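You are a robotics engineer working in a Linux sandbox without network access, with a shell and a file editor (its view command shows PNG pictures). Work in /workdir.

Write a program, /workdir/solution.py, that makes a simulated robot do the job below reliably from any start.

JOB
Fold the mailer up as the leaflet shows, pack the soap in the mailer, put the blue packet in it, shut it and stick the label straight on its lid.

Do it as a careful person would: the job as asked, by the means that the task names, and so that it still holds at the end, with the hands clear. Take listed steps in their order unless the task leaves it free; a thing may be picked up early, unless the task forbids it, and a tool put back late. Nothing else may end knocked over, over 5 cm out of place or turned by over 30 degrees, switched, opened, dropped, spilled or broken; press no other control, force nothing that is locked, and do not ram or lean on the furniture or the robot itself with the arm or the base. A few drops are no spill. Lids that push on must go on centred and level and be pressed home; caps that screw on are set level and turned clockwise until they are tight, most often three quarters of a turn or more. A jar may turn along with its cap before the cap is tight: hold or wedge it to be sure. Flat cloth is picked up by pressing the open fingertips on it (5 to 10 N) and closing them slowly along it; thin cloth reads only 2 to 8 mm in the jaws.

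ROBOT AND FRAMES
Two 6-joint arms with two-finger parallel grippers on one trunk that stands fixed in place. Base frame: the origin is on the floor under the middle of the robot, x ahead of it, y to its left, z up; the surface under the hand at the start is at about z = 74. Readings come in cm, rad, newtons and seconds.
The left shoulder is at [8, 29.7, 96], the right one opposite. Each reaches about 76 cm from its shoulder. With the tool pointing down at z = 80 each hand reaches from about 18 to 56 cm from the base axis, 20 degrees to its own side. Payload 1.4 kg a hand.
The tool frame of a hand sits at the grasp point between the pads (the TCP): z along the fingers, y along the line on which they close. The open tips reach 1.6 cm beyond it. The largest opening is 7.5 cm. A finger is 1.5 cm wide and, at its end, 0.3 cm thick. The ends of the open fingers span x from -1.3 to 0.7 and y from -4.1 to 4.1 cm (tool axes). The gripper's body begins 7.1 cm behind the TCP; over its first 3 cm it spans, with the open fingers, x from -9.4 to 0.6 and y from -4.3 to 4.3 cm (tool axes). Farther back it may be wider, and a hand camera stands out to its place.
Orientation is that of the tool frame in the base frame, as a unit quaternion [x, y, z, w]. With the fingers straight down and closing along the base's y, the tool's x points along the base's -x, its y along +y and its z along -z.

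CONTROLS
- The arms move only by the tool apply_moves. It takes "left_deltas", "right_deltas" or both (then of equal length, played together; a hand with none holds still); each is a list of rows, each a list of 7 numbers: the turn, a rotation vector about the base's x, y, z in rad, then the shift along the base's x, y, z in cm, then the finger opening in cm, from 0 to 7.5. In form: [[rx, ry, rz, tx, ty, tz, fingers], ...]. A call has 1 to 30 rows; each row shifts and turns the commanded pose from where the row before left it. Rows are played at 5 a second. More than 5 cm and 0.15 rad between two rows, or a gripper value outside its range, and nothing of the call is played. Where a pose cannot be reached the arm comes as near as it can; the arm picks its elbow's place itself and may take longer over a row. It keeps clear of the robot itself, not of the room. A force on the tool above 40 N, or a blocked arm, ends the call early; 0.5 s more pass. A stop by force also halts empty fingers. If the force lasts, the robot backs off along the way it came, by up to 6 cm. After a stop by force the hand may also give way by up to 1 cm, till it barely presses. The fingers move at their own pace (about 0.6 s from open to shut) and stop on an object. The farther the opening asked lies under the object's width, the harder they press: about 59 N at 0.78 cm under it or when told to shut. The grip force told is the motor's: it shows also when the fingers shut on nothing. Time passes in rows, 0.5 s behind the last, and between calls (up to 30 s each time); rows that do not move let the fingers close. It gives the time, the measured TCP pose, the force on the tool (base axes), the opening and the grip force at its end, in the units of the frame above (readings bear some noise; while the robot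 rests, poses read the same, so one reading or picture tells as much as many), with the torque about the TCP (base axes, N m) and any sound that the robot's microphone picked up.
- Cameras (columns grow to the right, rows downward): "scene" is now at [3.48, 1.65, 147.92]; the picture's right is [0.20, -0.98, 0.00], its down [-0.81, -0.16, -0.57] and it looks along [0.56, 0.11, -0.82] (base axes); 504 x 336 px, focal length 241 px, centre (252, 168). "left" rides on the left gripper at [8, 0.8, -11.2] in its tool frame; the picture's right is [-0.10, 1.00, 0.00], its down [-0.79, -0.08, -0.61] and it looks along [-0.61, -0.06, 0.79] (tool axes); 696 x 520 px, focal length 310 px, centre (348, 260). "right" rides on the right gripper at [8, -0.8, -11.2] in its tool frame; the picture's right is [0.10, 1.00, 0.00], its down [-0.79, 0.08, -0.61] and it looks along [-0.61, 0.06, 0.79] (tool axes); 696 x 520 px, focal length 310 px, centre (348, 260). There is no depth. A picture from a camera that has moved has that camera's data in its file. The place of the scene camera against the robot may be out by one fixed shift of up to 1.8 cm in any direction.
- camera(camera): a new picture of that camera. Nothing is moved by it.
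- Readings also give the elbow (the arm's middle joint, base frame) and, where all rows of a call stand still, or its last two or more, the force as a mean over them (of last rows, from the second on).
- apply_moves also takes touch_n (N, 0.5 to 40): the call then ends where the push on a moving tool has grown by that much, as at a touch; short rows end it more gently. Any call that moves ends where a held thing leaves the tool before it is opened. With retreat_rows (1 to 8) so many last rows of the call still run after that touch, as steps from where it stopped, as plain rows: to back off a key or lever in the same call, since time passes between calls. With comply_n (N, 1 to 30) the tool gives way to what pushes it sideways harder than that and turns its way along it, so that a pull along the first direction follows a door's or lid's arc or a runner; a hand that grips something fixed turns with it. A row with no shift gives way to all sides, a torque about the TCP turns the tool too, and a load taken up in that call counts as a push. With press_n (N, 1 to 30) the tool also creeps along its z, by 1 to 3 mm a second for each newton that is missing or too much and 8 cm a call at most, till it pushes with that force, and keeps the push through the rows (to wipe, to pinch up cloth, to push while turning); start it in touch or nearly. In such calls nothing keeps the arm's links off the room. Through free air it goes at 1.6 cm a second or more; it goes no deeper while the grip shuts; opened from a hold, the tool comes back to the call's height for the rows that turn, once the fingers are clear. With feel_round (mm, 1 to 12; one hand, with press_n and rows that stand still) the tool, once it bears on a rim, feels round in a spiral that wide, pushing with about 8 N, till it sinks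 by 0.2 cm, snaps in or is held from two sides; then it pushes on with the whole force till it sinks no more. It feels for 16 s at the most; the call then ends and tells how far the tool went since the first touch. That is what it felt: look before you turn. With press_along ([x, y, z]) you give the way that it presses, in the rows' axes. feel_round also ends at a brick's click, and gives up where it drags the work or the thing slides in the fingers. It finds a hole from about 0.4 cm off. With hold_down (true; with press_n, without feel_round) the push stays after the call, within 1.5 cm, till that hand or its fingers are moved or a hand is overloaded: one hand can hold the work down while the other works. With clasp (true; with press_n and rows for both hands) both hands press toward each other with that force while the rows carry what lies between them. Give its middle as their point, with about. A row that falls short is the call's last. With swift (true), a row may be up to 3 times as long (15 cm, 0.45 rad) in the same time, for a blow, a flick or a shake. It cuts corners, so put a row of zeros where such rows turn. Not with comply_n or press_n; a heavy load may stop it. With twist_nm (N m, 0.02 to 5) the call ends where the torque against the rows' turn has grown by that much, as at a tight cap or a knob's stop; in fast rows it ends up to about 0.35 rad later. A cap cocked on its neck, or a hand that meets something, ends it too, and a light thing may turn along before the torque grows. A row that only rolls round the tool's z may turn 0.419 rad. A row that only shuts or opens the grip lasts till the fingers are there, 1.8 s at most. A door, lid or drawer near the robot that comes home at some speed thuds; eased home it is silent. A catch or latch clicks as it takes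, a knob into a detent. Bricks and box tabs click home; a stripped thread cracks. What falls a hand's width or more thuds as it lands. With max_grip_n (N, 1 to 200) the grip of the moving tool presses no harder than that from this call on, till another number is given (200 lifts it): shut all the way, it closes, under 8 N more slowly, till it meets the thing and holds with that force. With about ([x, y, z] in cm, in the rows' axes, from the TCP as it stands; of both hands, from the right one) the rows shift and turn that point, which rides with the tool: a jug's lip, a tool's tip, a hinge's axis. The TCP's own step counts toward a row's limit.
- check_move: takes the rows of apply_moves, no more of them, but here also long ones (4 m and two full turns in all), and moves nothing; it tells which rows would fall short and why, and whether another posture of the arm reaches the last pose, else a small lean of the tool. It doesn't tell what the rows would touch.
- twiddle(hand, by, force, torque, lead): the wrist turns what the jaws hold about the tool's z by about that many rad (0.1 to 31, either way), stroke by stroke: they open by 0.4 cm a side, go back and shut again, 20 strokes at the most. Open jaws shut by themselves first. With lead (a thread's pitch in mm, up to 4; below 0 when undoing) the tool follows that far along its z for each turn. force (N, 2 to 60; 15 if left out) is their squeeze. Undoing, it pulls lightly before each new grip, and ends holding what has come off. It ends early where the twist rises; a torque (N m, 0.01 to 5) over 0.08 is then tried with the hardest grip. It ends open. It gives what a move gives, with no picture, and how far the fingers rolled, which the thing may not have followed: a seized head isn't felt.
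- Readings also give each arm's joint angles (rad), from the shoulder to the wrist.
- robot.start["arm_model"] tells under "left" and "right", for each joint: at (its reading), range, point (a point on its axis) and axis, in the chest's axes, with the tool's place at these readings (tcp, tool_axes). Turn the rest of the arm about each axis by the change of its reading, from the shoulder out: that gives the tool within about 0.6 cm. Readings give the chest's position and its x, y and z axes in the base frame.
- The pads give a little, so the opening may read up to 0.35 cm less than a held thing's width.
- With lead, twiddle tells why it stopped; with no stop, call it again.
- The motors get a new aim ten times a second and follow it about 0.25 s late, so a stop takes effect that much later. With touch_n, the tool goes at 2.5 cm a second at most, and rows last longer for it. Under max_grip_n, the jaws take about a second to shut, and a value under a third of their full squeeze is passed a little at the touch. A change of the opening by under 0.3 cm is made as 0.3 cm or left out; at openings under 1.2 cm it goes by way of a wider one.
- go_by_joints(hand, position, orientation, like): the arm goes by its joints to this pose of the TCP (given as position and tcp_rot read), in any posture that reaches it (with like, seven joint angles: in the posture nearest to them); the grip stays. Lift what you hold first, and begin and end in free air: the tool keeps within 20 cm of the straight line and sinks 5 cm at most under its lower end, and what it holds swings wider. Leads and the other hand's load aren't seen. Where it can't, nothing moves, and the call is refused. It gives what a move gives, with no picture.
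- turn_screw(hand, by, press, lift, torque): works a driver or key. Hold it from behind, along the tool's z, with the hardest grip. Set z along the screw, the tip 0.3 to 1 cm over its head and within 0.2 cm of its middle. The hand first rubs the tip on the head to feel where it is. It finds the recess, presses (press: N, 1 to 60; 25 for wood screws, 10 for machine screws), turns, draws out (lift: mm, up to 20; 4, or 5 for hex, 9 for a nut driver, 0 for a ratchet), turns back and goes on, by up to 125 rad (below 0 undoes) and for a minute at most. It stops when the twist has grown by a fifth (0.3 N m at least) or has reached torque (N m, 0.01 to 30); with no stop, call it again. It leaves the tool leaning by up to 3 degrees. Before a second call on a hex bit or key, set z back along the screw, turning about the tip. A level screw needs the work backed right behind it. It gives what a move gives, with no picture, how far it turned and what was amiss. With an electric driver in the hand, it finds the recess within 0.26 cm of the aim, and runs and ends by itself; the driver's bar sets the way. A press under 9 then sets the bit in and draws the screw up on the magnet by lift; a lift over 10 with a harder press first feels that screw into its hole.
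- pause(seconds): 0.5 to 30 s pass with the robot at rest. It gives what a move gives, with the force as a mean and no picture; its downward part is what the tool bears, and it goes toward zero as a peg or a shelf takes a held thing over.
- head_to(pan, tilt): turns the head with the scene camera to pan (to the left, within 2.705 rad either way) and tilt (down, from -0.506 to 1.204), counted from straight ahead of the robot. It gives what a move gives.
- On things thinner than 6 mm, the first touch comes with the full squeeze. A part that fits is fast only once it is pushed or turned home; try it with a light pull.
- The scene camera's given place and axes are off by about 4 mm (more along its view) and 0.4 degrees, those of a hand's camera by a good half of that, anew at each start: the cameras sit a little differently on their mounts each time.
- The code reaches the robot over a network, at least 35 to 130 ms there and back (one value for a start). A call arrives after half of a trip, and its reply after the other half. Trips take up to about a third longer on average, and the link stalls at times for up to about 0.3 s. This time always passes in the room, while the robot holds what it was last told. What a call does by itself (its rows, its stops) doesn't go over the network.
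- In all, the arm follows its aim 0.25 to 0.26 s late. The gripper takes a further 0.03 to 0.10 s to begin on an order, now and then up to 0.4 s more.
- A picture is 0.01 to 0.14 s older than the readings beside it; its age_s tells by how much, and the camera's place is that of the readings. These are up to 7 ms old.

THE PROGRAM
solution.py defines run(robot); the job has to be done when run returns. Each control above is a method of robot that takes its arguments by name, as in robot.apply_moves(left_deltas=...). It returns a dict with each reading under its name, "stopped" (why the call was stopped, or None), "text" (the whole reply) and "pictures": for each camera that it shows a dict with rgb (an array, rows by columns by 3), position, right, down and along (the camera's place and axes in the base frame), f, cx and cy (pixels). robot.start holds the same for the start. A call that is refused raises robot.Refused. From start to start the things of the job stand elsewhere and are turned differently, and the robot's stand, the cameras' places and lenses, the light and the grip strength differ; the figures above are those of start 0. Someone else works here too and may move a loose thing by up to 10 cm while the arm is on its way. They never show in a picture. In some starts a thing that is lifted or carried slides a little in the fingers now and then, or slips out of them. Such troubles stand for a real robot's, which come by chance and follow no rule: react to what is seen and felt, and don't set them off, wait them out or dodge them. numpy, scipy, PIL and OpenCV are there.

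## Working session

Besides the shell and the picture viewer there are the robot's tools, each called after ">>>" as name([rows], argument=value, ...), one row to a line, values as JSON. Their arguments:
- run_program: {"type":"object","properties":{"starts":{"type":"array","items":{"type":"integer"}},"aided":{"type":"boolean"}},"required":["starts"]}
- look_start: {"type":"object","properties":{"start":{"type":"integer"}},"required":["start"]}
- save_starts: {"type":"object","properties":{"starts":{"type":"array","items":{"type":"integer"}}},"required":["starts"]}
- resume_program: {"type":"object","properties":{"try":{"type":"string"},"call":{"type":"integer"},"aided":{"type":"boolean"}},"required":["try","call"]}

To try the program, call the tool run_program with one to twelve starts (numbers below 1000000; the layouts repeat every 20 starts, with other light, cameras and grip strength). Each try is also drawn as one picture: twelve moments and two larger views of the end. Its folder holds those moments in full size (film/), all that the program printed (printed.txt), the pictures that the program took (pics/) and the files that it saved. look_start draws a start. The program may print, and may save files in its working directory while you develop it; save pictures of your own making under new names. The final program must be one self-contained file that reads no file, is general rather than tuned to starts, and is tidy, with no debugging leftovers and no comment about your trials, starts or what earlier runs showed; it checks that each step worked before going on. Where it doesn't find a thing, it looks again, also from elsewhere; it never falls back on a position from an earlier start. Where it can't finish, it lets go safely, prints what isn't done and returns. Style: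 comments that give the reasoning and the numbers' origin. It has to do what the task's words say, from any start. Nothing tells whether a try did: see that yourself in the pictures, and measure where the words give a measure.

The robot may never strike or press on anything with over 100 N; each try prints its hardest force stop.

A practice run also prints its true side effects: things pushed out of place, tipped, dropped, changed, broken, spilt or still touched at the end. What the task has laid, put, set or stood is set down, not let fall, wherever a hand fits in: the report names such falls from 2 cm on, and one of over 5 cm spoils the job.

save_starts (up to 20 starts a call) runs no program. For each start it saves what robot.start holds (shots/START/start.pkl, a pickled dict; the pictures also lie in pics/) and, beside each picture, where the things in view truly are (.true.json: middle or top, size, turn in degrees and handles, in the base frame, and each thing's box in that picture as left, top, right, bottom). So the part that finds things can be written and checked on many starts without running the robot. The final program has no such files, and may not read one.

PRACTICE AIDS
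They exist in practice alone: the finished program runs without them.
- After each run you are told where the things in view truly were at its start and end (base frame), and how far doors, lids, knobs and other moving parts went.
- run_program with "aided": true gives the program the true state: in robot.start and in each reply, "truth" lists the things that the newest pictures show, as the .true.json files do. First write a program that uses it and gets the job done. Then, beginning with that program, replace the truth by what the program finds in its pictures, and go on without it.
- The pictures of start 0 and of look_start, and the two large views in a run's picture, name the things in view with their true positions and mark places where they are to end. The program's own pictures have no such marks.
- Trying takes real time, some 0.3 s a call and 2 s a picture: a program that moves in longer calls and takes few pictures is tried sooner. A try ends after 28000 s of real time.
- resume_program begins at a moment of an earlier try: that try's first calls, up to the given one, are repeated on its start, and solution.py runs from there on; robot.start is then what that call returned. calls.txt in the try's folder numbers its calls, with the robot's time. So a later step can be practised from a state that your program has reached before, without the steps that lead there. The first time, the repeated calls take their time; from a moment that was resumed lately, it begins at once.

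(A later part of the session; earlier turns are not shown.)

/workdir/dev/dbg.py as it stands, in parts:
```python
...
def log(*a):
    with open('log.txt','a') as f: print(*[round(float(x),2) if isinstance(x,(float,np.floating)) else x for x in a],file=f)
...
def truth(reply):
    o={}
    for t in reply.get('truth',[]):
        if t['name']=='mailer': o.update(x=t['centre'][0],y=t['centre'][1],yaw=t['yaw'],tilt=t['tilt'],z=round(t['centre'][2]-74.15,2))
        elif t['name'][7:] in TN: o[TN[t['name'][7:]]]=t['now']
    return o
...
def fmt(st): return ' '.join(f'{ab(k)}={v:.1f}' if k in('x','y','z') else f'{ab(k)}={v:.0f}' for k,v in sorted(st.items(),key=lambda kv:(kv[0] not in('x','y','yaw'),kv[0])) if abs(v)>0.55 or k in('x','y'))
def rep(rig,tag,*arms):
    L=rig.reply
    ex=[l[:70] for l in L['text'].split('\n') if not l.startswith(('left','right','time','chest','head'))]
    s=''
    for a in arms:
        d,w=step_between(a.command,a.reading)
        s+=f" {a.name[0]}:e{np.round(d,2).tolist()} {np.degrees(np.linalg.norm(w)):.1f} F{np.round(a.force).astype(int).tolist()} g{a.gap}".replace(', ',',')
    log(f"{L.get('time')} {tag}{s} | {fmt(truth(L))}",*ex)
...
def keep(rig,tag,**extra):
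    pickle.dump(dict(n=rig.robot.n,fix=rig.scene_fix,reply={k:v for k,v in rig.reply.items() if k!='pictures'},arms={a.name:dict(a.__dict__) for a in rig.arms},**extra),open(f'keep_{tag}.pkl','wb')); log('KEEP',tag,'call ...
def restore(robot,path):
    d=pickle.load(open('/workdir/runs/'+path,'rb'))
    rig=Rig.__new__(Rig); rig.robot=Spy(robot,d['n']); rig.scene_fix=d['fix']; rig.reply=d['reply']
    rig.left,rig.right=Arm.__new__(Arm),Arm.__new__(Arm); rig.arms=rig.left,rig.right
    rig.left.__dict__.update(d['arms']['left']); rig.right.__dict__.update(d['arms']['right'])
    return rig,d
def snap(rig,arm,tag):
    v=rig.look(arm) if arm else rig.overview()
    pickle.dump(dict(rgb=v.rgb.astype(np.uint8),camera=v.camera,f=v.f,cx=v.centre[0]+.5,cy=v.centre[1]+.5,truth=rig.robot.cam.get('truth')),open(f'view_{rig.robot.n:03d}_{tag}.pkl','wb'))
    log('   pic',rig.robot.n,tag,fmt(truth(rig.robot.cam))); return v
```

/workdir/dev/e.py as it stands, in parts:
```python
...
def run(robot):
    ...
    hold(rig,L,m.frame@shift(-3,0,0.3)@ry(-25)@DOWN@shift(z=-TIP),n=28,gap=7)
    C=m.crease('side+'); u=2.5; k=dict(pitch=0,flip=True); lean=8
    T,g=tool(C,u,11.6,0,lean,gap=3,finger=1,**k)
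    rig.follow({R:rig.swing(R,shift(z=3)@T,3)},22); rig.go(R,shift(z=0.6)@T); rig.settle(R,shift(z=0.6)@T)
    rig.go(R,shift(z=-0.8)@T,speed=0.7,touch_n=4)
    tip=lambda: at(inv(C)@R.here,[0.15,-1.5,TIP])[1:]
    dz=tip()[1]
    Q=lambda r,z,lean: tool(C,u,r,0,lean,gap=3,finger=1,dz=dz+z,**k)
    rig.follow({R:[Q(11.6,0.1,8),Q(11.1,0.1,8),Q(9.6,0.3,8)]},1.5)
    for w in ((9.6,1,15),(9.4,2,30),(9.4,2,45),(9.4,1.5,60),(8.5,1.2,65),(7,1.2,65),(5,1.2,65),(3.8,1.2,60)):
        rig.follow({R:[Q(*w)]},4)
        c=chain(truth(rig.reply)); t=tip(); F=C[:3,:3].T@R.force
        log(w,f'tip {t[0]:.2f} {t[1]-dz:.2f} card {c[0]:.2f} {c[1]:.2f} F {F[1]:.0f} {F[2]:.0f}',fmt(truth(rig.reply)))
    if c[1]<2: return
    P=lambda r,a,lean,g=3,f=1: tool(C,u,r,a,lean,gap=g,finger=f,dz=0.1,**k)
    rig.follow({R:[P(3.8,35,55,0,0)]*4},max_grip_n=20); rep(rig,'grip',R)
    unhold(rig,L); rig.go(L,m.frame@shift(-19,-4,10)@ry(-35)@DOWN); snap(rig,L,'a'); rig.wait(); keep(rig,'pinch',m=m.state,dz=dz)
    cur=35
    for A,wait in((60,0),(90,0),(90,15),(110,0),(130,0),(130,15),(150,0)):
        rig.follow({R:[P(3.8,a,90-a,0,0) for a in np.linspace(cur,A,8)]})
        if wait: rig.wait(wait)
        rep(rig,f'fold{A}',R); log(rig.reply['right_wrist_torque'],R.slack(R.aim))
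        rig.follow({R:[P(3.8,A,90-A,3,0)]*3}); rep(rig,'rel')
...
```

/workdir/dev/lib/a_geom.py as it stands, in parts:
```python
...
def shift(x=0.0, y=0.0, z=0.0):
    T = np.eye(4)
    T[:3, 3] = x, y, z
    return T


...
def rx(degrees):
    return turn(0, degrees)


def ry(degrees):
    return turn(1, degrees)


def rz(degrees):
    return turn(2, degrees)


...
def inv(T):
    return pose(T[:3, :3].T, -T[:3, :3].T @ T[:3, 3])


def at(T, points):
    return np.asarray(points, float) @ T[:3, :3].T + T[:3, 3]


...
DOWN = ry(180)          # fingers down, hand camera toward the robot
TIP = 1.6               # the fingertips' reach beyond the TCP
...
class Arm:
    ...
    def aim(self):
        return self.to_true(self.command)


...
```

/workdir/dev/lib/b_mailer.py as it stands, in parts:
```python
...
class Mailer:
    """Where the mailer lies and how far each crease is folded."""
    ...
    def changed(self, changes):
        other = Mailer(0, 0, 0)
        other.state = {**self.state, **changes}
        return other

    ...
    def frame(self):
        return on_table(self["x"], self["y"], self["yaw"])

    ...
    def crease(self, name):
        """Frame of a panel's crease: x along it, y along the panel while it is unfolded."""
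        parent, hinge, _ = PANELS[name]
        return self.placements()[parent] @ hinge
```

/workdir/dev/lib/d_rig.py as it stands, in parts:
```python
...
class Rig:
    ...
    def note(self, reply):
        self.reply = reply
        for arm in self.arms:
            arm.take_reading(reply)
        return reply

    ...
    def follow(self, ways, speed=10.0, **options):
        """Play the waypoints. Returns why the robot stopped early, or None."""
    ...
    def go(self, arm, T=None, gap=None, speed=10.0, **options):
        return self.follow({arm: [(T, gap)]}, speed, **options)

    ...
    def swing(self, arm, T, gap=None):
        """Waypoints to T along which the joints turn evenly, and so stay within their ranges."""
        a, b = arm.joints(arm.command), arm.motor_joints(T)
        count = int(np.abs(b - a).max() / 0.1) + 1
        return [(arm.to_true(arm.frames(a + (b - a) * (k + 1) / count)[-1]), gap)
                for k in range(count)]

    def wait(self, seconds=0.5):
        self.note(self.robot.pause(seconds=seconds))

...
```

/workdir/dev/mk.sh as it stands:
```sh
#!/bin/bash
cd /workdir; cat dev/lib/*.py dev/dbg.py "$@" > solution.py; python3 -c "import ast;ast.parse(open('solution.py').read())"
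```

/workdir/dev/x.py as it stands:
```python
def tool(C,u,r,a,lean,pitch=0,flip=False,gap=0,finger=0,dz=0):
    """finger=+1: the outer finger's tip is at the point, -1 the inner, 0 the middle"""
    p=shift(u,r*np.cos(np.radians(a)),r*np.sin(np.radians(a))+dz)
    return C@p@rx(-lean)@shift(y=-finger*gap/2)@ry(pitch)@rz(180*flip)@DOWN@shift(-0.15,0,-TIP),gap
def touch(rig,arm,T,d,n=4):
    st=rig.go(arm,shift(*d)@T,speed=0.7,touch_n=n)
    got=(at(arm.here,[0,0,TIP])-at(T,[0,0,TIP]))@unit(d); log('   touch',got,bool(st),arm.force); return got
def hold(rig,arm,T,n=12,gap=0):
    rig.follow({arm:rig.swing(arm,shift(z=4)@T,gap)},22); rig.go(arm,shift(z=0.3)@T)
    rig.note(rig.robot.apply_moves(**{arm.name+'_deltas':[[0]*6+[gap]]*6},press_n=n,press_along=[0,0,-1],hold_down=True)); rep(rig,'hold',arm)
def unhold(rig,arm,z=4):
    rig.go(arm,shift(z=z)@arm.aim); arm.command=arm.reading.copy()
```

```bash
cd /workdir; python3 - <<'EOF'
s=open('dev/e.py').read()
a=s.index("    rig.follow({R:[Q(11.6,0.1,8)"); b=s.index("        rig.follow({R:[Q(*w)]},4)")
s=s[:a]+"""    rig.follow({R:[Q(11.6,0.1,8),Q(11.1,0.1,8),Q(9.8,0.3,8)]},1.5)
    for w in ((9.8,1.8,8),(10,0.7,8),(11.8,0.7,8),(11.7,0.12,20),(11.0,0.12,20),(10.2,0.3,20),(9.9,2,30),(9,4,40),(7.5,5,40),(6,4,45),(4.5,2.5,50),(3.8,1.4,55)):
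"""+s[b:]
s=s.replace("u=2.5;","u=2.5;").replace("rig.follow({R:[Q(*w)]},4)","rig.follow({R:[Q(*w)]},3)")
s=s.replace("fmt(truth(rig.reply)))\n    if c[1]<2","fmt(truth(rig.reply)))\n        if w[1]>=2 and c[1]<1: return\n    if c[1]<2")
open('dev/e.py','w').write(s)
EOF
dev/mk.sh dev/x.py dev/e.py
```

```text
(no output)
```

>>> resume_program(try="011_start3", call=37, aided=true)

```text
start 3: the program ran to its end; ended at 318 s after 97 calls; force stops 0; side effects: pk box right side is still touched; pk box right roll is still touched; picture: runs/019_start3/film.png
truly, at the start (base frame, cm): mailer middle [37.1, 0.1, 74.1], turned -84.0 degrees; soap middle [57.1, 25.3, 74.9], turned -99.0 degrees; mailer inside top [37.5, 0.1, 74.3], turned -84.0 degrees; blue packet middle [35.8, 36.7, 74.8], turned -66.0 degrees; label middle [54.3, -26.1, 81.5], turned -86.0 degrees; mailer right front ear middle [30.6, -11.9, 74.1], turned to -0.0 degrees (shut 90.0, open 0.0); mailer right outer wall middle [38.3, -11.8, 74.1], turned to -0.0 degrees (shut 90.0, open 0.0); mailer front wall middle [29.3, -0.7, 74.1], turned to 0.0 degrees (shut 90.0, open 0.0); mailer right wall top middle [38.7, -14.8, 74.1], turned to -0.0 degrees (shut 90.0, open 0.0); mailer right inner wall middle [39.0, -17.7, 74.1], turned to 0.0 degrees (shut 90.0, open 0.0); mailer right back ear middle [45.9, -10.2, 74.1], turned to 0.0 degrees (shut 90.0, open 0.0); mailer left inner wall middle [35.2, 17.9, 74.1], turned to -0.0 degrees (shut 90.0, open 0.0); mailer back wall middle [44.8, 0.9, 74.1], turned to -0.0 degrees (shut 90.0, open 0.0); mailer left wall top middle [35.5, 15.0, 74.1], turned to -0.0 degrees (shut 90.0, open 0.0); mailer left outer wall middle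 [35.8, 12.0, 74.1], turned to -0.0 degrees (shut 90.0, open 0.0); mailer left front ear middle [28.3, 10.4, 74.1], turned to -0.0 degrees (shut 90.0, open 0.0)
truly, at the end (base frame, cm): mailer middle [28.2, 27.6, 74.9], turned -88.0 degrees; soap middle [59.7, 30.8, 74.9], turned -95.0 degrees; mailer inside top [28.6, 27.6, 75.0], turned -88.0 degrees; blue packet middle [36.8, 44.1, 74.8], turned -34.0 degrees; label middle [54.3, -26.1, 81.5], turned -86.0 degrees; mailer right wall top middle [28.7, 13.2, 77.8], turned to -0.4 degrees (shut 90.0, open 0.0); mailer right outer wall middle [28.6, 15.9, 76.4], turned to 25.0 degrees (shut 90.0, open 0.0); mailer right inner wall middle [28.8, 10.6, 79.0], turned to -1.3 degrees (shut 90.0, open 0.0); mailer right back ear middle [36.3, 16.7, 75.5], turned to 0.1 degrees (shut 90.0, open 0.0); mailer right front ear middle [21.0, 16.1, 75.1], turned to 0.5 degrees (shut 90.0, open 0.0); mailer back wall middle [36.0, 27.9, 75.1], turned to -0.4 degrees (shut 90.0, open 0.0); mailer right lid wing middle [44.1, 18.1, 75.6], turned to 0.0 degrees (shut 90.0, open 0.0); mailer front wall middle [20.4, 27.3, 74.7], turned to 1.1 degrees (shut 90.0, open 0.0); mailer lid middle [43.6, 28.2, 75.3], turned to -0.2 degrees (shut 90.0, open 0.0); mailer left back ear middle [35.4, 39.1, 74.7], turned to 0.8 degrees (shut 90.0, open 0.0); mailer left outer wall middle [27.7, 39.6, 74.4], turned to 0.5 degrees (shut 90.0, open 0.0)
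truly, parts that move: mailer right front ear turns from 90 (shut) to 0 (open) degrees: -0 at the start, -0 to 0.5 on the way, 0.5 at the end; mailer right outer wall turns from 90 (shut) to 0 (open) degrees: -0 at the start, -0 to 110.3 on the way, 25 at the end; mailer front wall turns from 90 (shut) to 0 (open) degrees: 0 at the start, 0 to 1.4 on the way, 1.1 at the end; mailer right wall top turns from 90 (shut) to 0 (open) degrees: -0 at the start, -1.7 to 27.3 on the way, -0.4 at the end; mailer right inner wall turns from 90 (shut) to 0 (open) degrees: 0 at the start, -1.6 to 10.5 on the way, -1.3 at the end; mailer right back ear turns from 90 (shut) to 0 (open) degrees: 0 at the start, 0 to 0.1 on the way, 0.1 at the end; mailer left inner wall turns from 90 (shut) to 0 (open) degrees: -0 at the start, -0 to 0.1 on the way, 0.1 at the end; mailer back wall turns from 90 (shut) to 0 (open) degrees: -0 at the start, -1.3 to -0 on the way, -0.4 at the end
```

```bash
cd /workdir; dev/lg
```

```text
runs/019_start3
93.1 hold l:e[-0.12,0.13,-0.33] 0.8 F[-8,5,30] g6.99 | x=37.1 y=0.1 yaw=-84
(9.8, 1.8, 8) tip 10.79 1.55 card 10.93 1.41 F 3 -1 x=37.1 y=0.1 yaw=-84 inner+=2 rim+=3 side+=5
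(10, 0.7, 8) tip 10.91 0.72 card 11.01 0.63 F 2 -0 x=37.1 y=0.1 yaw=-84 inner+=2 rim+=2 side+=1
(11.8, 0.7, 8) tip 11.99 0.59 card 11.02 0.44 F 1 0 x=37.1 y=0.1 yaw=-84 inner+=1 rim+=1 side+=1
(11.7, 0.12, 20) tip 11.75 0.13 card 11.02 0.44 F -1 0 x=37.1 y=0.1 yaw=-84 inner+=1 rim+=1 side+=1
(11.0, 0.12, 20) tip 11.15 0.16 card 11.02 0.44 F 0 0 x=37.1 y=0.1 yaw=-84 inner+=1 rim+=1 side+=1
(10.2, 0.3, 20) tip 10.88 0.09 card 11.02 0.36 F 3 -0 x=37.1 y=0.1 yaw=-84 inner+=1 rim+=1 side+=1
(9.9, 2, 30) tip 10.69 1.66 card 10.83 1.95 F 3 0 x=37.1 y=0.1 yaw=-84 inner+=4 rim+=4 side+=6
(9, 4, 40) tip 9.78 3.57 card 10.10 4.02 F 3 1 x=37.1 y=0.1 yaw=-84 inner+=10 rim+=10 side+=12
(7.5, 5, 40) tip 8.15 4.56 card 8.88 5.53 F 2 -1 x=37.1 y=0.1 yaw=-84 inner+=10 rim+=27 side+=13
(6, 4, 45) tip 6.62 3.64 card 8.67 6.19 F 2 1 x=37.1 y=0.1 yaw=-84 inner+=7 rim+=23 side+=20
(4.5, 2.5, 50) tip 5.16 2.13 card 9.19 5.80 F 1 0 x=37.1 y=0.1 yaw=-84 inner+=3 rim+=17 side+=22
(3.8, 1.4, 55) tip 4.23 1.08 card 9.73 5.00 F 2 1 x=37.1 y=0.1 yaw=-84 inner+=2 rim+=14 side+=19
120.8 grip r:e[0.15,-0.18,-0.06] 0.4 F[4,-2,1] g0.25 | x=37.1 y=0.1 yaw=-84 inner+=-2 rim+=4 side+=34
   pic 61 a x=37.1 y=0.1 yaw=-84 inner+=-1 rim+=4 side+=34
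KEEP pinch call 62
128.0 fold60 r:e[0.07,0.04,0.1] 0.8 F[2,0,-1] g0.27 | x=36.9 y=0.4 yaw=-84 inner+=-1 rim+=4 side+=58
[0.09, 0.06, -0.03] 0.95
129.4 rel | x=36.9 y=3.1 yaw=-85 be-=1 fe-=1 inner+=1 rim+=11 side+=32 side-=1
132.1 rest 36 | x=36.9 y=3.1 yaw=-85 be-=1 fe-=1 inner+=1 rim+=11 side+=25 side-=1
140.7 +8 | x=36.9 y=3.1 yaw=-85 be-=1 fe-=1 inner+=1 rim+=11 side+=25 side-=1
146.0 fold90 r:e[0.07,0.41,0.49] 1.7 F[1,0,7] g0.28 | x=36.6 y=3.9 yaw=-84 front=1 fe-=1 inner+=1 rim+=6 side+=84
[0.09, 0.17, -0.04] 0.65
147.5 rel | x=36.7 y=7.8 yaw=-88 be-=1 front=1 fe-=1 inner+=2 rim+=13 side+=48
152.5 rest 42 | x=36.6 y=7.2 yaw=-87 be-=1 front=1 fe-=1 inner+=1 rim+=11 side+=27
161.1 +8 | x=36.6 y=7.2 yaw=-87 be-=1 front=1 fe-=1 inner+=1 rim+=11 side+=27
182.1 fold90 r:e[-0.04,0.26,0.34] 1.8 F[0,0,7] g0.28 | x=36.0 y=7.7 yaw=-84 front=1 fe-=1 inner+=-1 rim+=5 side+=86
[0.13, 0.12, -0.04] 0.58
183.5 rel | x=35.9 y=9.3 yaw=-86 be-=1 front=1 fe-=1 inner+=1 rim+=11 side+=62
188.5 rest 42 | x=35.9 y=9.3 yaw=-86 be-=1 front=1 fe-=1 rim+=10 side+=37
197.1 +8 | x=35.9 y=9.3 yaw=-86 be-=1 front=1 fe-=1 rim+=10 side+=37
202.4 fold110 r:e[-0.01,0.02,0.32] 0.7 F[-1,0,4] g0.27 | x=35.5 y=9.4 yaw=-84 front=1 fe-=1 inner+=-1 rim+=4 side+=108 tilt=1
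[0.05, 0.11, -0.05] 0.04
203.9 rel | x=34.8 y=12.2 yaw=-87 front=1 fe-=1 inner+=2 rim+=12 side+=80
211.4 rest 38 | x=34.7 y=11.4 yaw=-85 be-=1 front=1 fe-=1 rim+=9 side+=34
220.2 +8 | x=34.7 y=11.4 yaw=-85 be-=1 front=1 fe-=1 rim+=9 side+=34
226.3 fold130 r:e[3.64,3.91,1.15] 19.3 F[0,1,8] g0.27 | x=33.6 y=10.1 yaw=-84 front=1 fe-=1 inner+=-1 rim+=4 side+=110
[0.04, 0.08, -0.02] -0.17
227.8 rel | x=33.6 y=11.7 yaw=-85 be-=1 front=1 fe-=1 inner+=2 rim+=13 side+=87
238.2 rest 34 | x=35.0 y=15.0 yaw=-89 front=1 fe-=1 rim+=9 side+=33
246.8 +8 | x=35.0 y=15.0 yaw=-89 front=1 fe-=1 rim+=9 side+=33
269.9 fold130 r:e[5.21,6.73,1.29] 26.5 F[3,5,19] g0.28 | x=29.1 y=12.5 yaw=-86 be-=1 front=1 fe-=1 rim+=5 side+=100
[0.25, -0.2, 0.01] -0.03
271.3 rel | x=28.9 y=13.0 yaw=-86 be-=1 front=1 fe-=1 inner+=2 rim+=8 side+=79 the right forearm leant on something, up to 6 N
281.7 rest 34 | x=31.2 y=19.8 yaw=-79 be-=1 front=1 fe-=1 rim+=3 side+=32
290.4 +8 | x=31.2 y=19.8 yaw=-79 be-=1 front=1 fe-=1 rim+=3 side+=32
296.2 fold150 r:e[17.54,29.99,-0.88] 68.1 F[5,1,11] g0.35 | x=28.7 y=24.2 yaw=-85 be-=1 front=1 rim+=18 side+=68
[0.26, 0.15, 0.0] 0.14
297.6 rel | x=28.6 y=24.3 yaw=-85 be-=1 front=1 inner+=1 rim+=5 side+=61
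307.5 rest 42 | x=28.6 y=24.8 yaw=-85 be-=1 front=1 rim+=2 side+=34
316.3 +8 | x=28.6 y=24.8 yaw=-85 be-=1 front=1 rim+=2 side+=34
   pic 134 a x=28.2 y=27.6 yaw=-88 be-=1 front=1 inner+=-1 side+=25 tilt=3 z=0.8
```

```bash
cd /workdir
cat > dev/e.py <<'EOF'
def run(robot):
    rig,d=restore(robot,'019_start3/keep_pinch.pkl'); m=Mailer(0,0,0).changed(d['m']); L,R=rig.arms
    hold(rig,L,m.frame@shift(-7,0,0.3)@ry(-25)@DOWN@shift(z=-TIP),n=25,gap=7)
    snap(rig,L,'a')
    C=m.crease('side+'); u=2.5; k=dict(pitch=0,flip=True)
    P=lambda r,a,lean,g=3,f=1: tool(C,u,r,a,lean,gap=g,finger=f,dz=0.1,**k)
    rig.follow({R:[P(3.8,a,90-a,0,0) for a in (40,45)]}); rep(rig,'45',R)
    rig.follow({R:[P(3.8,45,45,4,0)]*3+[P(4.5,30,50,4,0),P(13,27,40,4,0),(None,0),(None,0)]}); rep(rig,'off',R)
    u=1
    def push(a,r=4.3): 
        return tool(C@shift(0,0.5*np.sin(np.radians(a)),-0.5*np.cos(np.radians(a))),u,r,a,np.interp(a,[20,50,100,170],[55,50,10,0]),dz=0.1,**k)
    rig.follow({R:[P(12,4,40,0,0),P(9,8,45,0,0),P(6,12,50,0,0),push(20)]},4); rep(rig,'under',R)
    for A,wait in((60,0),(90,0),(90,0),(90,20),(120,0),(150,0),(150,20),(170,0)):
        rig.follow({R:[push(a) for a in np.linspace(20,A,10)]},6)
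        rig.wait(wait or .5)
        rep(rig,f'fold{A}',R); log(rig.reply['right_wrist_torque'],R.force)
        rig.follow({R:[push(a) for a in np.linspace(A,20,10)]+[P(6,10,50,0,0),P(10,5,45,0,0),P(12,4,40,0,0)]},6); rep(rig,'rel')
        rig.wait(20); rep(rig,'+20')
        rig.follow({R:[P(9,8,45,0,0),P(6,12,50,0,0),push(20)]},6)
    snap(rig,L,'a')
EOF
dev/mk.sh dev/x.py dev/e.py
```

```text
(no output)
```

>>> resume_program(try="019_start3", call=62, aided=true)

```text
start 3: the program ran to its end; ended at 454 s after 49 calls; force stops 0; side effects: pk box is still touched; picture: runs/020_start3/film.png
truly, at the start (base frame, cm): mailer middle [37.1, 0.1, 74.1], turned -84.0 degrees; soap middle [57.1, 25.3, 74.9], turned -99.0 degrees; mailer inside top [37.5, 0.1, 74.3], turned -84.0 degrees; blue packet middle [35.8, 36.7, 74.8], turned -66.0 degrees; label middle [54.3, -26.1, 81.5], turned -86.0 degrees; mailer right front ear middle [30.6, -11.9, 74.1], turned to -0.0 degrees (shut 90.0, open 0.0); mailer right outer wall middle [38.3, -11.8, 74.1], turned to -0.0 degrees (shut 90.0, open 0.0); mailer front wall middle [29.3, -0.7, 74.1], turned to 0.0 degrees (shut 90.0, open 0.0); mailer right wall top middle [38.7, -14.8, 74.1], turned to -0.0 degrees (shut 90.0, open 0.0); mailer right inner wall middle [39.0, -17.7, 74.1], turned to 0.0 degrees (shut 90.0, open 0.0); mailer right back ear middle [45.9, -10.2, 74.1], turned to 0.0 degrees (shut 90.0, open 0.0); mailer left inner wall middle [35.2, 17.9, 74.1], turned to -0.0 degrees (shut 90.0, open 0.0); mailer back wall middle [44.8, 0.9, 74.1], turned to -0.0 degrees (shut 90.0, open 0.0); mailer left wall top middle [35.5, 15.0, 74.1], turned to -0.0 degrees (shut 90.0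, open 0.0); mailer left outer wall middle [35.8, 12.0, 74.1], turned to -0.0 degrees (shut 90.0, open 0.0); mailer left front ear middle [28.3, 10.4, 74.1], turned to -0.0 degrees (shut 90.0, open 0.0)
truly, at the end (base frame, cm): mailer middle [37.4, -0.4, 74.1], turned -84.0 degrees; mailer inside top [37.8, -0.3, 74.3], turned -84.0 degrees; blue packet middle [35.8, 36.7, 74.8], turned -66.0 degrees; label middle [54.3, -26.1, 81.5], turned -86.0 degrees; mailer left outer wall middle [36.1, 11.5, 74.2], turned to 0.0 degrees (shut 90.0, open 0.0); mailer right outer wall middle [38.5, -9.9, 76.8], turned to 84.2 degrees (shut 90.0, open 0.0); mailer right wall top middle [38.5, -10.2, 79.8], turned to 11.6 degrees (shut 90.0, open 0.0); mailer left wall top middle [35.7, 14.5, 74.2], turned to -0.0 degrees (shut 90.0, open 0.0); mailer right front ear middle [31.1, -12.4, 74.2], turned to -0.0 degrees (shut 90.0, open 0.0); mailer right inner wall middle [38.5, -9.8, 82.7], turned to 1.6 degrees (shut 90.0, open 0.0); mailer left back ear middle [43.8, 11.6, 74.2], turned to 0.1 degrees (shut 90.0, open 0.0); mailer left front ear middle [28.5, 9.9, 74.2], turned to 0.1 degrees (shut 90.0, open 0.0); mailer right back ear middle [46.3, -10.7, 74.2], turned to 0.0 degrees (shut 90.0, open 0.0); mailer left inner wall middle [35.4, 17.4, 74.2], turned to -0.0 degrees (shut 90.0, open 0.0); mailer back wall middle [45.2, 0.5, 74.1], turned to -0.0 degrees (shut 90.0, open 0.0); mailer front wall middle [29.7, -1.3, 74.2], turned to 0.0 degrees (shut 90.0, open 0.0)
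truly, parts that move: mailer right front ear turns from 90 (shut) to 0 (open) degrees: -0 at the start, -0 to -0 on the way, -0 at the end; mailer right outer wall turns from 90 (shut) to 0 (open) degrees: -0 at the start, -0 to 142.1 on the way, 84.2 at the end; mailer front wall turns from 90 (shut) to 0 (open) degrees: 0 at the start, 0 to 0 on the way, 0 at the end; mailer right wall top turns from 90 (shut) to 0 (open) degrees: -0 at the start, -0 to 27.3 on the way, 11.6 at the end; mailer right inner wall turns from 90 (shut) to 0 (open) degrees: 0 at the start, -1.6 to 10.5 on the way, 1.6 at the end; mailer right back ear turns from 90 (shut) to 0 (open) degrees: 0 at the start, 0 to 0 on the way, 0 at the end; mailer left inner wall turns from 90 (shut) to 0 (open) degrees: -0 at the start, -0 to -0 on the way, -0 at the end; mailer back wall turns from 90 (shut) to 0 (open) degrees: -0 at the start, -0 to -0 on the way, -0 at the end
```

```bash
cd /workdir; dev/lg
```

```text
runs/020_start3
130.3 hold l:e[-0.11,0.04,-0.2] 0.7 F[-5,4,23] g7.02 | x=37.1 y=0.1 yaw=-84 inner+=-1 rim+=4 side+=34
   pic 66 a x=37.1 y=0.1 yaw=-84 inner+=-1 rim+=4 side+=34
131.6 45 r:e[0.17,-0.12,-0.04] 0.4 F[3,-4,2] g0.27 | x=37.1 y=0.1 yaw=-84 inner+=-1 rim+=4 side+=43
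137.1 off r:e[0.23,-0.11,-0.04] 0.3 F[0,0,-1] g0.0 | x=37.1 y=0.1 yaw=-84 inner+=1 rim+=12 side+=18
141.3 under r:e[-0.05,-0.21,-0.03] 0.4 F[-2,-1,0] g0.0 | x=37.1 y=0.1 yaw=-84 inner+=4 rim+=17 side+=28
145.5 fold60 r:e[0.16,-0.34,-0.3] 0.9 F[1,-2,0] g0.0 | x=37.1 y=0.1 yaw=-84 inner+=2 rim+=13 side+=52
[0.03, 0.0, 0.0] [ 1.  -2.2  0.3]
150.1 rel | x=37.1 y=0.1 yaw=-84 inner+=2 rim+=12 side+=25
170.8 +20 | x=37.1 y=0.0 yaw=-84 inner+=2 rim+=12 side+=25
177.8 fold90 r:e[0.09,-0.37,-0.06] 0.9 F[-1,-1,-1] g0.0 | x=37.2 y=0.0 yaw=-84 inner+=2 rim+=12 side+=82
[0.01, -0.01, -0.04] [-0.7 -0.8 -1.4]
183.0 rel | x=37.2 y=0.0 yaw=-84 inner+=2 rim+=12 side+=41
203.7 +20 | x=37.2 y=0.0 yaw=-84 inner+=2 rim+=12 side+=41
210.7 fold90 r:e[0.14,-0.4,-0.2] 0.8 F[-2,-1,0] g0.0 | x=37.2 y=0.0 yaw=-84 inner+=2 rim+=12 side+=82
[0.01, -0.01, 0.02] [-1.9 -1.4 -0.1]
216.0 rel | x=37.2 y=0.0 yaw=-84 inner+=2 rim+=12 side+=44
236.6 +20 | x=37.2 y=-0.1 yaw=-84 inner+=2 rim+=12 side+=44
263.2 fold90 r:e[0.09,-0.4,-0.11] 0.9 F[0,-2,0] g0.0 | x=37.2 y=-0.1 yaw=-84 inner+=2 rim+=12 side+=83
[-0.03, -0.01, 0.0] [-0.3 -2.2 -0.1]
268.4 rel | x=37.3 y=-0.1 yaw=-84 inner+=2 rim+=12 side+=47
289.1 +20 | x=37.3 y=-0.2 yaw=-84 inner+=2 rim+=12 side+=47
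296.9 fold120 r:e[0.01,-0.42,0.02] 0.6 F[0,-1,0] g0.0 | x=37.3 y=-0.2 yaw=-84 inner+=2 rim+=12 side+=113
[0.0, -0.01, 0.0] [ 0.  -1.4  0.1]
303.1 rel | x=37.3 y=-0.2 yaw=-84 inner+=2 rim+=12 side+=59
323.8 +20 | x=37.3 y=-0.2 yaw=-84 inner+=2 rim+=12 side+=59
332.0 fold150 r:e[-0.09,-0.58,0.18] 0.9 F[0,-1,5] g0.0 | x=37.3 y=-0.2 yaw=-84 inner+=2 rim+=12 side+=140
[0.02, -0.04, 0.05] [-0.5 -1.1  5.2]
338.4 rel | x=37.3 y=-0.2 yaw=-84 inner+=2 rim+=12 side+=75
359.1 +20 | x=37.4 y=-0.3 yaw=-84 inner+=2 rim+=12 side+=75
386.8 fold150 r:e[-0.08,-0.58,0.24] 1.2 F[0,-2,5] g0.0 | x=37.4 y=-0.3 yaw=-84 inner+=2 rim+=12 side+=140
[-0.06, -0.07, 0.01] [ 0.4 -2.4  5.4]
393.3 rel | x=37.4 y=-0.3 yaw=-84 inner+=2 rim+=12 side+=83
413.9 +20 | x=37.4 y=-0.3 yaw=-84 inner+=2 rim+=12 side+=83
423.0 fold170 r:e[-0.27,-1.1,1.3] 2.7 F[2,-4,24] g0.0 | x=37.4 y=-0.3 yaw=-84 inner+=2 rim+=12 side+=142
[-0.02, -0.2, -0.02] [ 2.4 -4.3 24.2]
431.1 rel | x=37.4 y=-0.4 yaw=-84 rim+=12 side+=84
451.8 +20 | x=37.4 y=-0.4 yaw=-84 rim+=12 side+=84
   pic 111 a x=37.4 y=-0.4 yaw=-84 inner+=2 rim+=12 side+=84
```

```bash
cd /workdir
cat > dev/x.py <<'EOF'
HEEL,TOE=-0.85,0.7
def hand(x,y,z,yaw=0,lean=0,pitch=0,gap=0,tip=0.0,finger=0):
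    """finger=1: outer finger's inner face at the point, -1 inner finger"""
    return shift(x,y,z)@rz(yaw)@ry(lean)@rx(pitch)@rz(90)@DOWN@shift(-tip,finger*gap/2,-TIP),gap
MX=np.diag([-1.,1,1,1]); MY=np.diag([1.,-1,1,1])
def place(m,arm,way):
    return [(None if T is None else m.frame@(T if arm.side<0 else MX@T@MY),g) for T,g in way]
def tipof(m,arm,tip=0,finger=0):
    T=inv(m.frame)@arm.here
    if arm.side>0: T=MX@T@MY
    return at(T,[tip,-finger*arm.gap/2,TIP])
def tm(rig):
    t=truth(rig.reply); return Mailer(0,0,0).changed({**t,'x':t['x']+0.45,'y':t['y']-0.22})
def press(rig,arm,n,rows=6):
    rig.note(rig.robot.apply_moves(**{arm.name+'_deltas':[[0]*6+[arm.gap_command]]*rows},press_n=n,press_along=[0,0,-1],hold_down=True)); rep(rig,'press',arm)
def hold(rig,m,arm,h,n=25):
    (T,gap),=place(m,arm,[h])
    rig.follow({arm:rig.swing(arm,shift(z=7)@T,gap)},22); rig.go(arm,shift(z=0.3)@T); press(rig,arm,n)
def unhold(rig,arm,z=4):
    rig.go(arm,shift(z=z)@arm.aim); arm.command=arm.reading.copy()
EOF
cat > dev/e.py <<'EOF'
def run(robot):
    rig,d=restore(robot,'011_start3/keep_cal.pkl'); m=Mailer(0,0,0).changed(d['m']); L,R=rig.arms
    for n,h,goal in((8,hand(12,0,0.3,90,0,10,7,TOE),(31,4,-84)),(8,hand(12,0,0.3,90,0,10,7,TOE),(33,2,-50)),(15,hand(12,0,0.3,90,0,10,7,TOE),(31,4,-84)),(4,hand(12,0,0.3,90,0,10,7,TOE),(33,2,-50)),(8,hand(3,0,0.3,90,0,10,7,TOE),(31,4,-84)),(8,hand(12,0,0.3,90,0,25,7,TOE),(34,-3,-84)),(8,hand(12,0,0.3,90,0,25,7,TOE),(27,6,-78))):
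        hold(rig,m,L,h,n)
        g=Mailer(*goal); way=[]
        off=L.aim[2,3]-place(m,L,[h])[0][0][2,3]
        for t in np.linspace(0,1,9)[1:]:
            way+=[(shift(z=off)@T,gp) for T,gp in place(Mailer(*[m[k]+(g[k]-m[k])*t for k in('x','y','yaw')]),L,[h])]
        rig.follow({L:way},6,press_n=n,press_along=[0,0,-1]); rep(rig,f'drag {goal}',L)
        unhold(rig,L); rep(rig,'up',L); m=tm(rig)
    snap(rig,None,'a'); snap(rig,L,'a'); rig.wait(); keep(rig,'drag')
EOF
dev/mk.sh dev/x.py dev/e.py
```

```text
(no output)
```

>>> resume_program(try="011_start3", call=37, aided=true)

```text
start 3: the program ran to its end; ended at 150 s after 39 calls; force stops 0; side effects: none; picture: runs/021_start3/film.png
truly, at the start (base frame, cm): mailer middle [37.1, 0.1, 74.1], turned -84.0 degrees; soap middle [57.1, 25.3, 74.9], turned -99.0 degrees; mailer inside top [37.5, 0.1, 74.3], turned -84.0 degrees; blue packet middle [35.8, 36.7, 74.8], turned -66.0 degrees; label middle [54.3, -26.1, 81.5], turned -86.0 degrees; mailer right front ear middle [30.6, -11.9, 74.1], turned to -0.0 degrees (shut 90.0, open 0.0); mailer right outer wall middle [38.3, -11.8, 74.1], turned to -0.0 degrees (shut 90.0, open 0.0); mailer front wall middle [29.3, -0.7, 74.1], turned to 0.0 degrees (shut 90.0, open 0.0); mailer right wall top middle [38.7, -14.8, 74.1], turned to -0.0 degrees (shut 90.0, open 0.0); mailer right inner wall middle [39.0, -17.7, 74.1], turned to 0.0 degrees (shut 90.0, open 0.0); mailer right back ear middle [45.9, -10.2, 74.1], turned to 0.0 degrees (shut 90.0, open 0.0); mailer left inner wall middle [35.2, 17.9, 74.1], turned to -0.0 degrees (shut 90.0, open 0.0); mailer back wall middle [44.8, 0.9, 74.1], turned to -0.0 degrees (shut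 90.0, open 0.0); mailer left wall top middle [35.5, 15.0, 74.1], turned to -0.0 degrees (shut 90.0, open 0.0); mailer left outer wall middle [35.8, 12.0, 74.1], turned to -0.0 degrees (shut 90.0, open 0.0); mailer left front ear middle [28.3, 10.4, 74.1], turned to -0.0 degrees (shut 90.0, open 0.0)
truly, at the end (base frame, cm): mailer middle [29.4, 3.9, 74.2], turned -73.0 degrees; soap middle [57.1, 25.3, 74.9], turned -99.0 degrees; mailer inside top [29.7, 4.0, 74.3], turned -73.0 degrees; label middle [54.3, -26.1, 81.5], turned -86.0 degrees; mailer left wall top middle [24.9, 18.2, 74.2], turned to 0.3 degrees (shut 90.0, open 0.0); mailer left outer wall middle [25.8, 15.4, 74.2], turned to 0.0 degrees (shut 90.0, open 0.0); mailer left inner wall middle [24.0, 21.0, 74.2], turned to -0.0 degrees (shut 90.0, open 0.0); mailer left front ear middle [18.7, 12.4, 74.2], turned to 0.0 degrees (shut 90.0, open 0.0); mailer left back ear middle [33.3, 16.9, 74.2], turned to 0.0 degrees (shut 90.0, open 0.0); mailer front wall middle [21.9, 1.6, 74.2], turned to 0.0 degrees (shut 90.0, open 0.0); mailer left lid wing middle [41.2, 18.2, 74.2], turned to 0.0 degrees (shut 90.0, open 0.0); mailer back wall middle [36.8, 6.2, 74.2], turned to -0.0 degrees (shut 90.0, open 0.0); mailer lid middle [44.1, 8.5, 74.2], turned to -0.0 degrees (shut 90.0, open 0.0); mailer right outer wall middle [32.9, -7.5, 74.2], turned to -0.0 degrees (shut 90.0, open 0.0); mailer right front ear middle [25.4, -9.1, 74.2], turned to 0.0 degrees (shut 90.0, open 0.0); mailer right back ear middle [40.0, -4.5, 74.2], turned to 0.0 degrees (shut 90.0, open 0.0)
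truly, parts that move: mailer right front ear turns from 90 (shut) to 0 (open) degrees: -0 at the start, -0 to -0 on the way, 0 at the end; mailer right outer wall turns from 90 (shut) to 0 (open) degrees: -0 at the start, -0 to -0 on the way, -0 at the end; mailer front wall turns from 90 (shut) to 0 (open) degrees: 0 at the start, 0 to 0 on the way, 0 at the end; mailer right wall top turns from 90 (shut) to 0 (open) degrees: -0 at the start, -0 to -0 on the way, -0 at the end; mailer right inner wall turns from 90 (shut) to 0 (open) degrees: 0 at the start, 0 to 0 on the way, 0 at the end; mailer right back ear turns from 90 (shut) to 0 (open) degrees: 0 at the start, 0 to 0 on the way, 0 at the end; mailer left inner wall turns from 90 (shut) to 0 (open) degrees: -0 at the start, -0 to -0 on the way, -0 at the end; mailer back wall turns from 90 (shut) to 0 (open) degrees: -0 at the start, -0 to -0 on the way, -0 at the end
```

```bash
cd /workdir; dev/lg
```

```text
runs/021_start3
93.4 press l:e[-0.08,0.1,-0.35] 0.4 F[-1,0,10] g7.01 | x=37.1 y=0.1 yaw=-84
95.7 drag (31, 4, -84) l:e[2.52,-1.79,0.05] 7.1 F[4,-3,11] g6.98 | x=34.6 y=2.0 yaw=-82
96.9 up l:e[0.0,0.0,0.0] 0.0 F[0,0,-1] g7.02 | x=34.2 y=2.3 yaw=-82
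101.5 press l:e[0.06,-0.06,-0.33] 0.2 F[-1,0,10] g7.02 | x=34.2 y=2.3 yaw=-82
105.3 drag (33, 2, -50) l:e[1.23,0.35,-0.05] 3.1 F[4,4,13] g6.96 | x=31.5 y=0.1 yaw=-69
106.6 up l:e[0.0,0.0,0.0] 0.0 F[1,1,0] g7.02 | x=31.4 y=0.0 yaw=-69
111.4 press l:e[-0.07,-0.08,-0.33] 0.4 F[-1,1,15] g7.02 | x=31.4 y=0.0 yaw=-69
113.6 drag (31, 4, -84) l:e[-0.09,-1.49,-0.26] 3.9 F[-2,-2,8] g7.0 | x=32.3 y=2.0 yaw=-74
114.9 up l:e[0.0,0.0,0.0] 0.0 F[0,0,0] g7.02 | x=32.5 y=2.5 yaw=-75
119.4 press l:e[-0.01,0.02,-0.27] 0.1 F[0,-1,6] g7.02 | x=32.5 y=2.5 yaw=-75
121.7 drag (33, 2, -50) l:e[0.15,0.29,-0.08] 1.0 F[0,-1,0] g7.02 | x=31.1 y=0.7 yaw=-67
123.0 up l:e[0.0,0.0,0.0] 0.0 F[-1,0,-1] g7.02 | x=31.1 y=0.7 yaw=-67
127.9 press l:e[0.04,-0.13,-0.24] 0.5 F[0,2,8] g7.01 | x=31.1 y=0.7 yaw=-67
130.2 drag (31, 4, -84) l:e[0.3,-1.52,-0.23] 3.1 F[-1,-4,7] g7.0 | x=31.5 y=1.5 yaw=-68
131.4 up l:e[0.0,0.0,0.0] 0.0 F[0,0,0] g7.02 | x=31.5 y=1.5 yaw=-68
136.4 press l:e[0.11,-0.09,-0.17] 0.2 F[0,-1,1] g7.02 | x=31.5 y=1.5 yaw=-68
138.6 drag (34, -3, -84) l:e[-1.2,0.99,-0.41] 4.5 F[-10,6,31] g6.94 | x=31.7 y=1.4 yaw=-68
139.9 up l:e[0.0,0.0,0.0] 0.0 F[0,-1,-2] g7.02 | x=31.8 y=1.3 yaw=-69
144.6 press l:e[-0.07,-0.15,-0.22] 0.4 F[0,1,1] g7.02 | x=31.8 y=1.3 yaw=-69
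146.9 drag (27, 6, -78) l:e[1.39,-2.05,-0.25] 6.3 F[3,-3,7] g7.01 | x=29.6 y=3.7 yaw=-73
148.1 up l:e[0.0,0.0,0.0] 0.0 F[0,0,0] g7.02 | x=29.4 y=3.9 yaw=-73
   pic 74 a x=29.4 y=3.9 yaw=-73
   pic 75 a x=29.4 y=3.9 yaw=-73
KEEP drag call 76
```

```bash
cd /workdir
cat > dev/e.py <<'EOF'
def run(robot):
    rig,d=restore(robot,'021_start3/keep_drag.pkl'); L,R=rig.arms; m=tm(rig)
    for n,sp,ang in((5,4,-90),(8,4,90),(3,3,-90),(5,8,90)):
        c=at(m.frame,[0,5,0.3]); g=np.array([34.2,5.4,c[2]])
        def P(arm,t):
            a=np.radians(90*arm.side+ang*(t-0.5))
            return shift(*(c+(g-c)*t+9.5*np.array([np.cos(a),np.sin(a),0])))@rz(-90-arm.side*40)@hand(0,0,0,0,0,12,0,TOE)[0]
        rig.follow({a:rig.swing(a,shift(z=4)@P(a,0),0) for a in rig.arms},22)
        rig.follow({a:[(shift(z=0.3)@P(a,0),0)] for a in rig.arms})
        rig.follow({a:[(None,None)]*5+[(shift(z=0.3)@P(a,t),0) for t in np.linspace(0,1,7)[1:]]+[(None,None)] for a in rig.arms},sp,press_n=n,press_along=[0,0,-1]); rep(rig,f'turn {n,sp,ang}',L,R)
        rig.follow({a:[(shift(z=3)@P(a,1),0)] for a in rig.arms}); rep(rig,'up',L,R); m=tm(rig); log(at(m.frame,[0,5,0]))
        for a in rig.arms: a.command=a.reading.copy()
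    snap(rig,None,'a')
EOF
dev/mk.sh dev/x.py dev/e.py
```

```text
(no output)
```

>>> resume_program(try="021_start3", call=76, aided=true)

```text
start 3: the program ran to its end; ended at 192 s after 18 calls; force stops 0; side effects: none; picture: runs/022_start3/film.png
truly, at the start (base frame, cm): mailer middle [37.1, 0.1, 74.1], turned -84.0 degrees; soap middle [57.1, 25.3, 74.9], turned -99.0 degrees; mailer inside top [37.5, 0.1, 74.3], turned -84.0 degrees; blue packet middle [35.8, 36.7, 74.8], turned -66.0 degrees; label middle [54.3, -26.1, 81.5], turned -86.0 degrees; mailer right front ear middle [30.6, -11.9, 74.1], turned to -0.0 degrees (shut 90.0, open 0.0); mailer right outer wall middle [38.3, -11.8, 74.1], turned to -0.0 degrees (shut 90.0, open 0.0); mailer front wall middle [29.3, -0.7, 74.1], turned to 0.0 degrees (shut 90.0, open 0.0); mailer right wall top middle [38.7, -14.8, 74.1], turned to -0.0 degrees (shut 90.0, open 0.0); mailer right inner wall middle [39.0, -17.7, 74.1], turned to 0.0 degrees (shut 90.0, open 0.0); mailer right back ear middle [45.9, -10.2, 74.1], turned to 0.0 degrees (shut 90.0, open 0.0); mailer left inner wall middle [35.2, 17.9, 74.1], turned to -0.0 degrees (shut 90.0, open 0.0); mailer back wall middle [44.8, 0.9, 74.1], turned to -0.0 degrees (shut 90.0, open 0.0); mailer left wall top middle [35.5, 15.0, 74.1], turned to -0.0 degrees (shut 90.0, open 0.0); mailer left outer wall middle [35.8, 12.0, 74.1], turned to -0.0 degrees (shut 90.0, open 0.0); mailer left front ear middle [28.3, 10.4, 74.1], turned to -0.0 degrees (shut 90.0, open 0.0)
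truly, at the end (base frame, cm): mailer middle [24.9, 4.4, 74.2], turned -86.0 degrees; soap middle [57.1, 25.3, 74.9], turned -99.0 degrees; mailer inside top [25.3, 4.5, 74.3], turned -86.0 degrees; blue packet middle [35.8, 36.7, 74.8], turned -66.0 degrees; mailer right lid wing middle [41.2, -4.5, 74.2], turned to 0.0 degrees (shut 90.0, open 0.0); mailer left outer wall middle [24.0, 16.4, 74.2], turned to 0.0 degrees (shut 90.0, open 0.0); mailer left back ear middle [31.7, 16.2, 74.2], turned to 0.0 degrees (shut 90.0, open 0.0); mailer lid middle [40.3, 5.6, 74.2], turned to -0.0 degrees (shut 90.0, open 0.0); mailer left wall top middle [23.8, 19.4, 74.2], turned to 0.3 degrees (shut 90.0, open 0.0); mailer right back ear middle [33.4, -6.2, 74.2], turned to 0.1 degrees (shut 90.0, open 0.0); mailer back wall middle [32.7, 5.0, 74.2], turned to 0.0 degrees (shut 90.0, open 0.0); mailer tuck flap middle [47.6, 6.1, 74.2], turned to 0.0 degrees (shut 90.0, open 0.0); mailer left inner wall middle [23.6, 22.3, 74.2], turned to -0.0 degrees (shut 90.0, open 0.0); mailer left lid wing middle [39.7, 15.7, 74.2], turned to 0.0 degrees (shut 90.0, open 0.0); mailer front wall middle [17.2, 3.9, 74.2], turned to 0.0 degrees (shut 90.0, open 0.0); mailer right outer wall middle [25.8, -7.5, 74.2], turned to 0.0 degrees (shut 90.0, open 0.0)
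truly, parts that move: mailer right front ear turns from 90 (shut) to 0 (open) degrees: -0 at the start, -0 to -0 on the way, 0 at the end; mailer right outer wall turns from 90 (shut) to 0 (open) degrees: -0 at the start, -0 to -0 on the way, 0 at the end; mailer front wall turns from 90 (shut) to 0 (open) degrees: 0 at the start, 0 to 0 on the way, 0 at the end; mailer right wall top turns from 90 (shut) to 0 (open) degrees: -0 at the start, -0 to -0 on the way, 0 at the end; mailer right inner wall turns from 90 (shut) to 0 (open) degrees: 0 at the start, 0 to 0 on the way, 0 at the end; mailer right back ear turns from 90 (shut) to 0 (open) degrees: 0 at the start, 0 to 0.1 on the way, 0.1 at the end; mailer left inner wall turns from 90 (shut) to 0 (open) degrees: -0 at the start, -0 to -0 on the way, -0 at the end; mailer back wall turns from 90 (shut) to 0 (open) degrees: -0 at the start, -0 to -0 on the way, 0 at the end
```

```bash
cd /workdir; dev/lg
```

```text
runs/022_start3
161.8 turn (5, 4, -90) l:e[-0.79,0.43,-0.33] 2.9 F[-3,2,4] g0.0 r:e[1.51,0.15,-0.23] 4.1 F[4,-2,7] g0.0 | x=28.3 y=9.9 yaw=-125
162.8 up l:e[0.16,-0.08,-0.63] 0.5 F[0,0,-1] g0.0 r:e[0.06,-0.02,-0.63] 0.6 F[0,0,-2] g0.0 | x=28.2 y=10.0 yaw=-126
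[32.7   6.84 74.  ]
171.7 turn (8, 4, 90) l:e[2.34,0.31,-0.27] 6.6 F[3,2,12] g0.0 r:e[-1.69,-0.83,-0.16] 4.7 F[-3,-2,7] g0.0 | x=28.6 y=3.5 yaw=-71
172.8 up l:e[0.18,0.28,-0.91] 1.0 F[0,0,-1] g0.0 r:e[-0.26,0.14,-0.78] 0.9 F[-1,-1,-1] g0.0 | x=28.5 y=3.3 yaw=-69
[33.62  4.87 74.  ]
183.2 turn (3, 3, -90) l:e[-0.92,0.12,-0.31] 2.1 F[-2,1,3] g0.0 r:e[1.04,-0.21,-0.17] 2.5 F[2,-1,4] g0.0 | x=26.6 y=8.8 yaw=-116
184.3 up l:e[-0.36,-0.2,-0.5] 0.9 F[0,1,-2] g0.0 r:e[0.39,-0.16,-0.45] 1.0 F[1,0,0] g0.0 | x=26.6 y=8.9 yaw=-116
[31.54  6.49 74.  ]
190.6 turn (5, 8, 90) l:e[1.95,0.36,-0.26] 5.0 F[3,1,6] g0.0 r:e[-1.09,-0.25,-0.14] 2.7 F[-4,-3,6] g0.0 | x=25.0 y=4.5 yaw=-86
191.7 up l:e[0.21,0.22,-0.63] 0.9 F[1,0,-1] g0.0 r:e[-0.27,0.21,-0.58] 1.1 F[0,0,0] g0.0 | x=24.9 y=4.4 yaw=-86
[30.34  4.53 74.  ]
   pic 94 a x=24.9 y=4.4 yaw=-86
```

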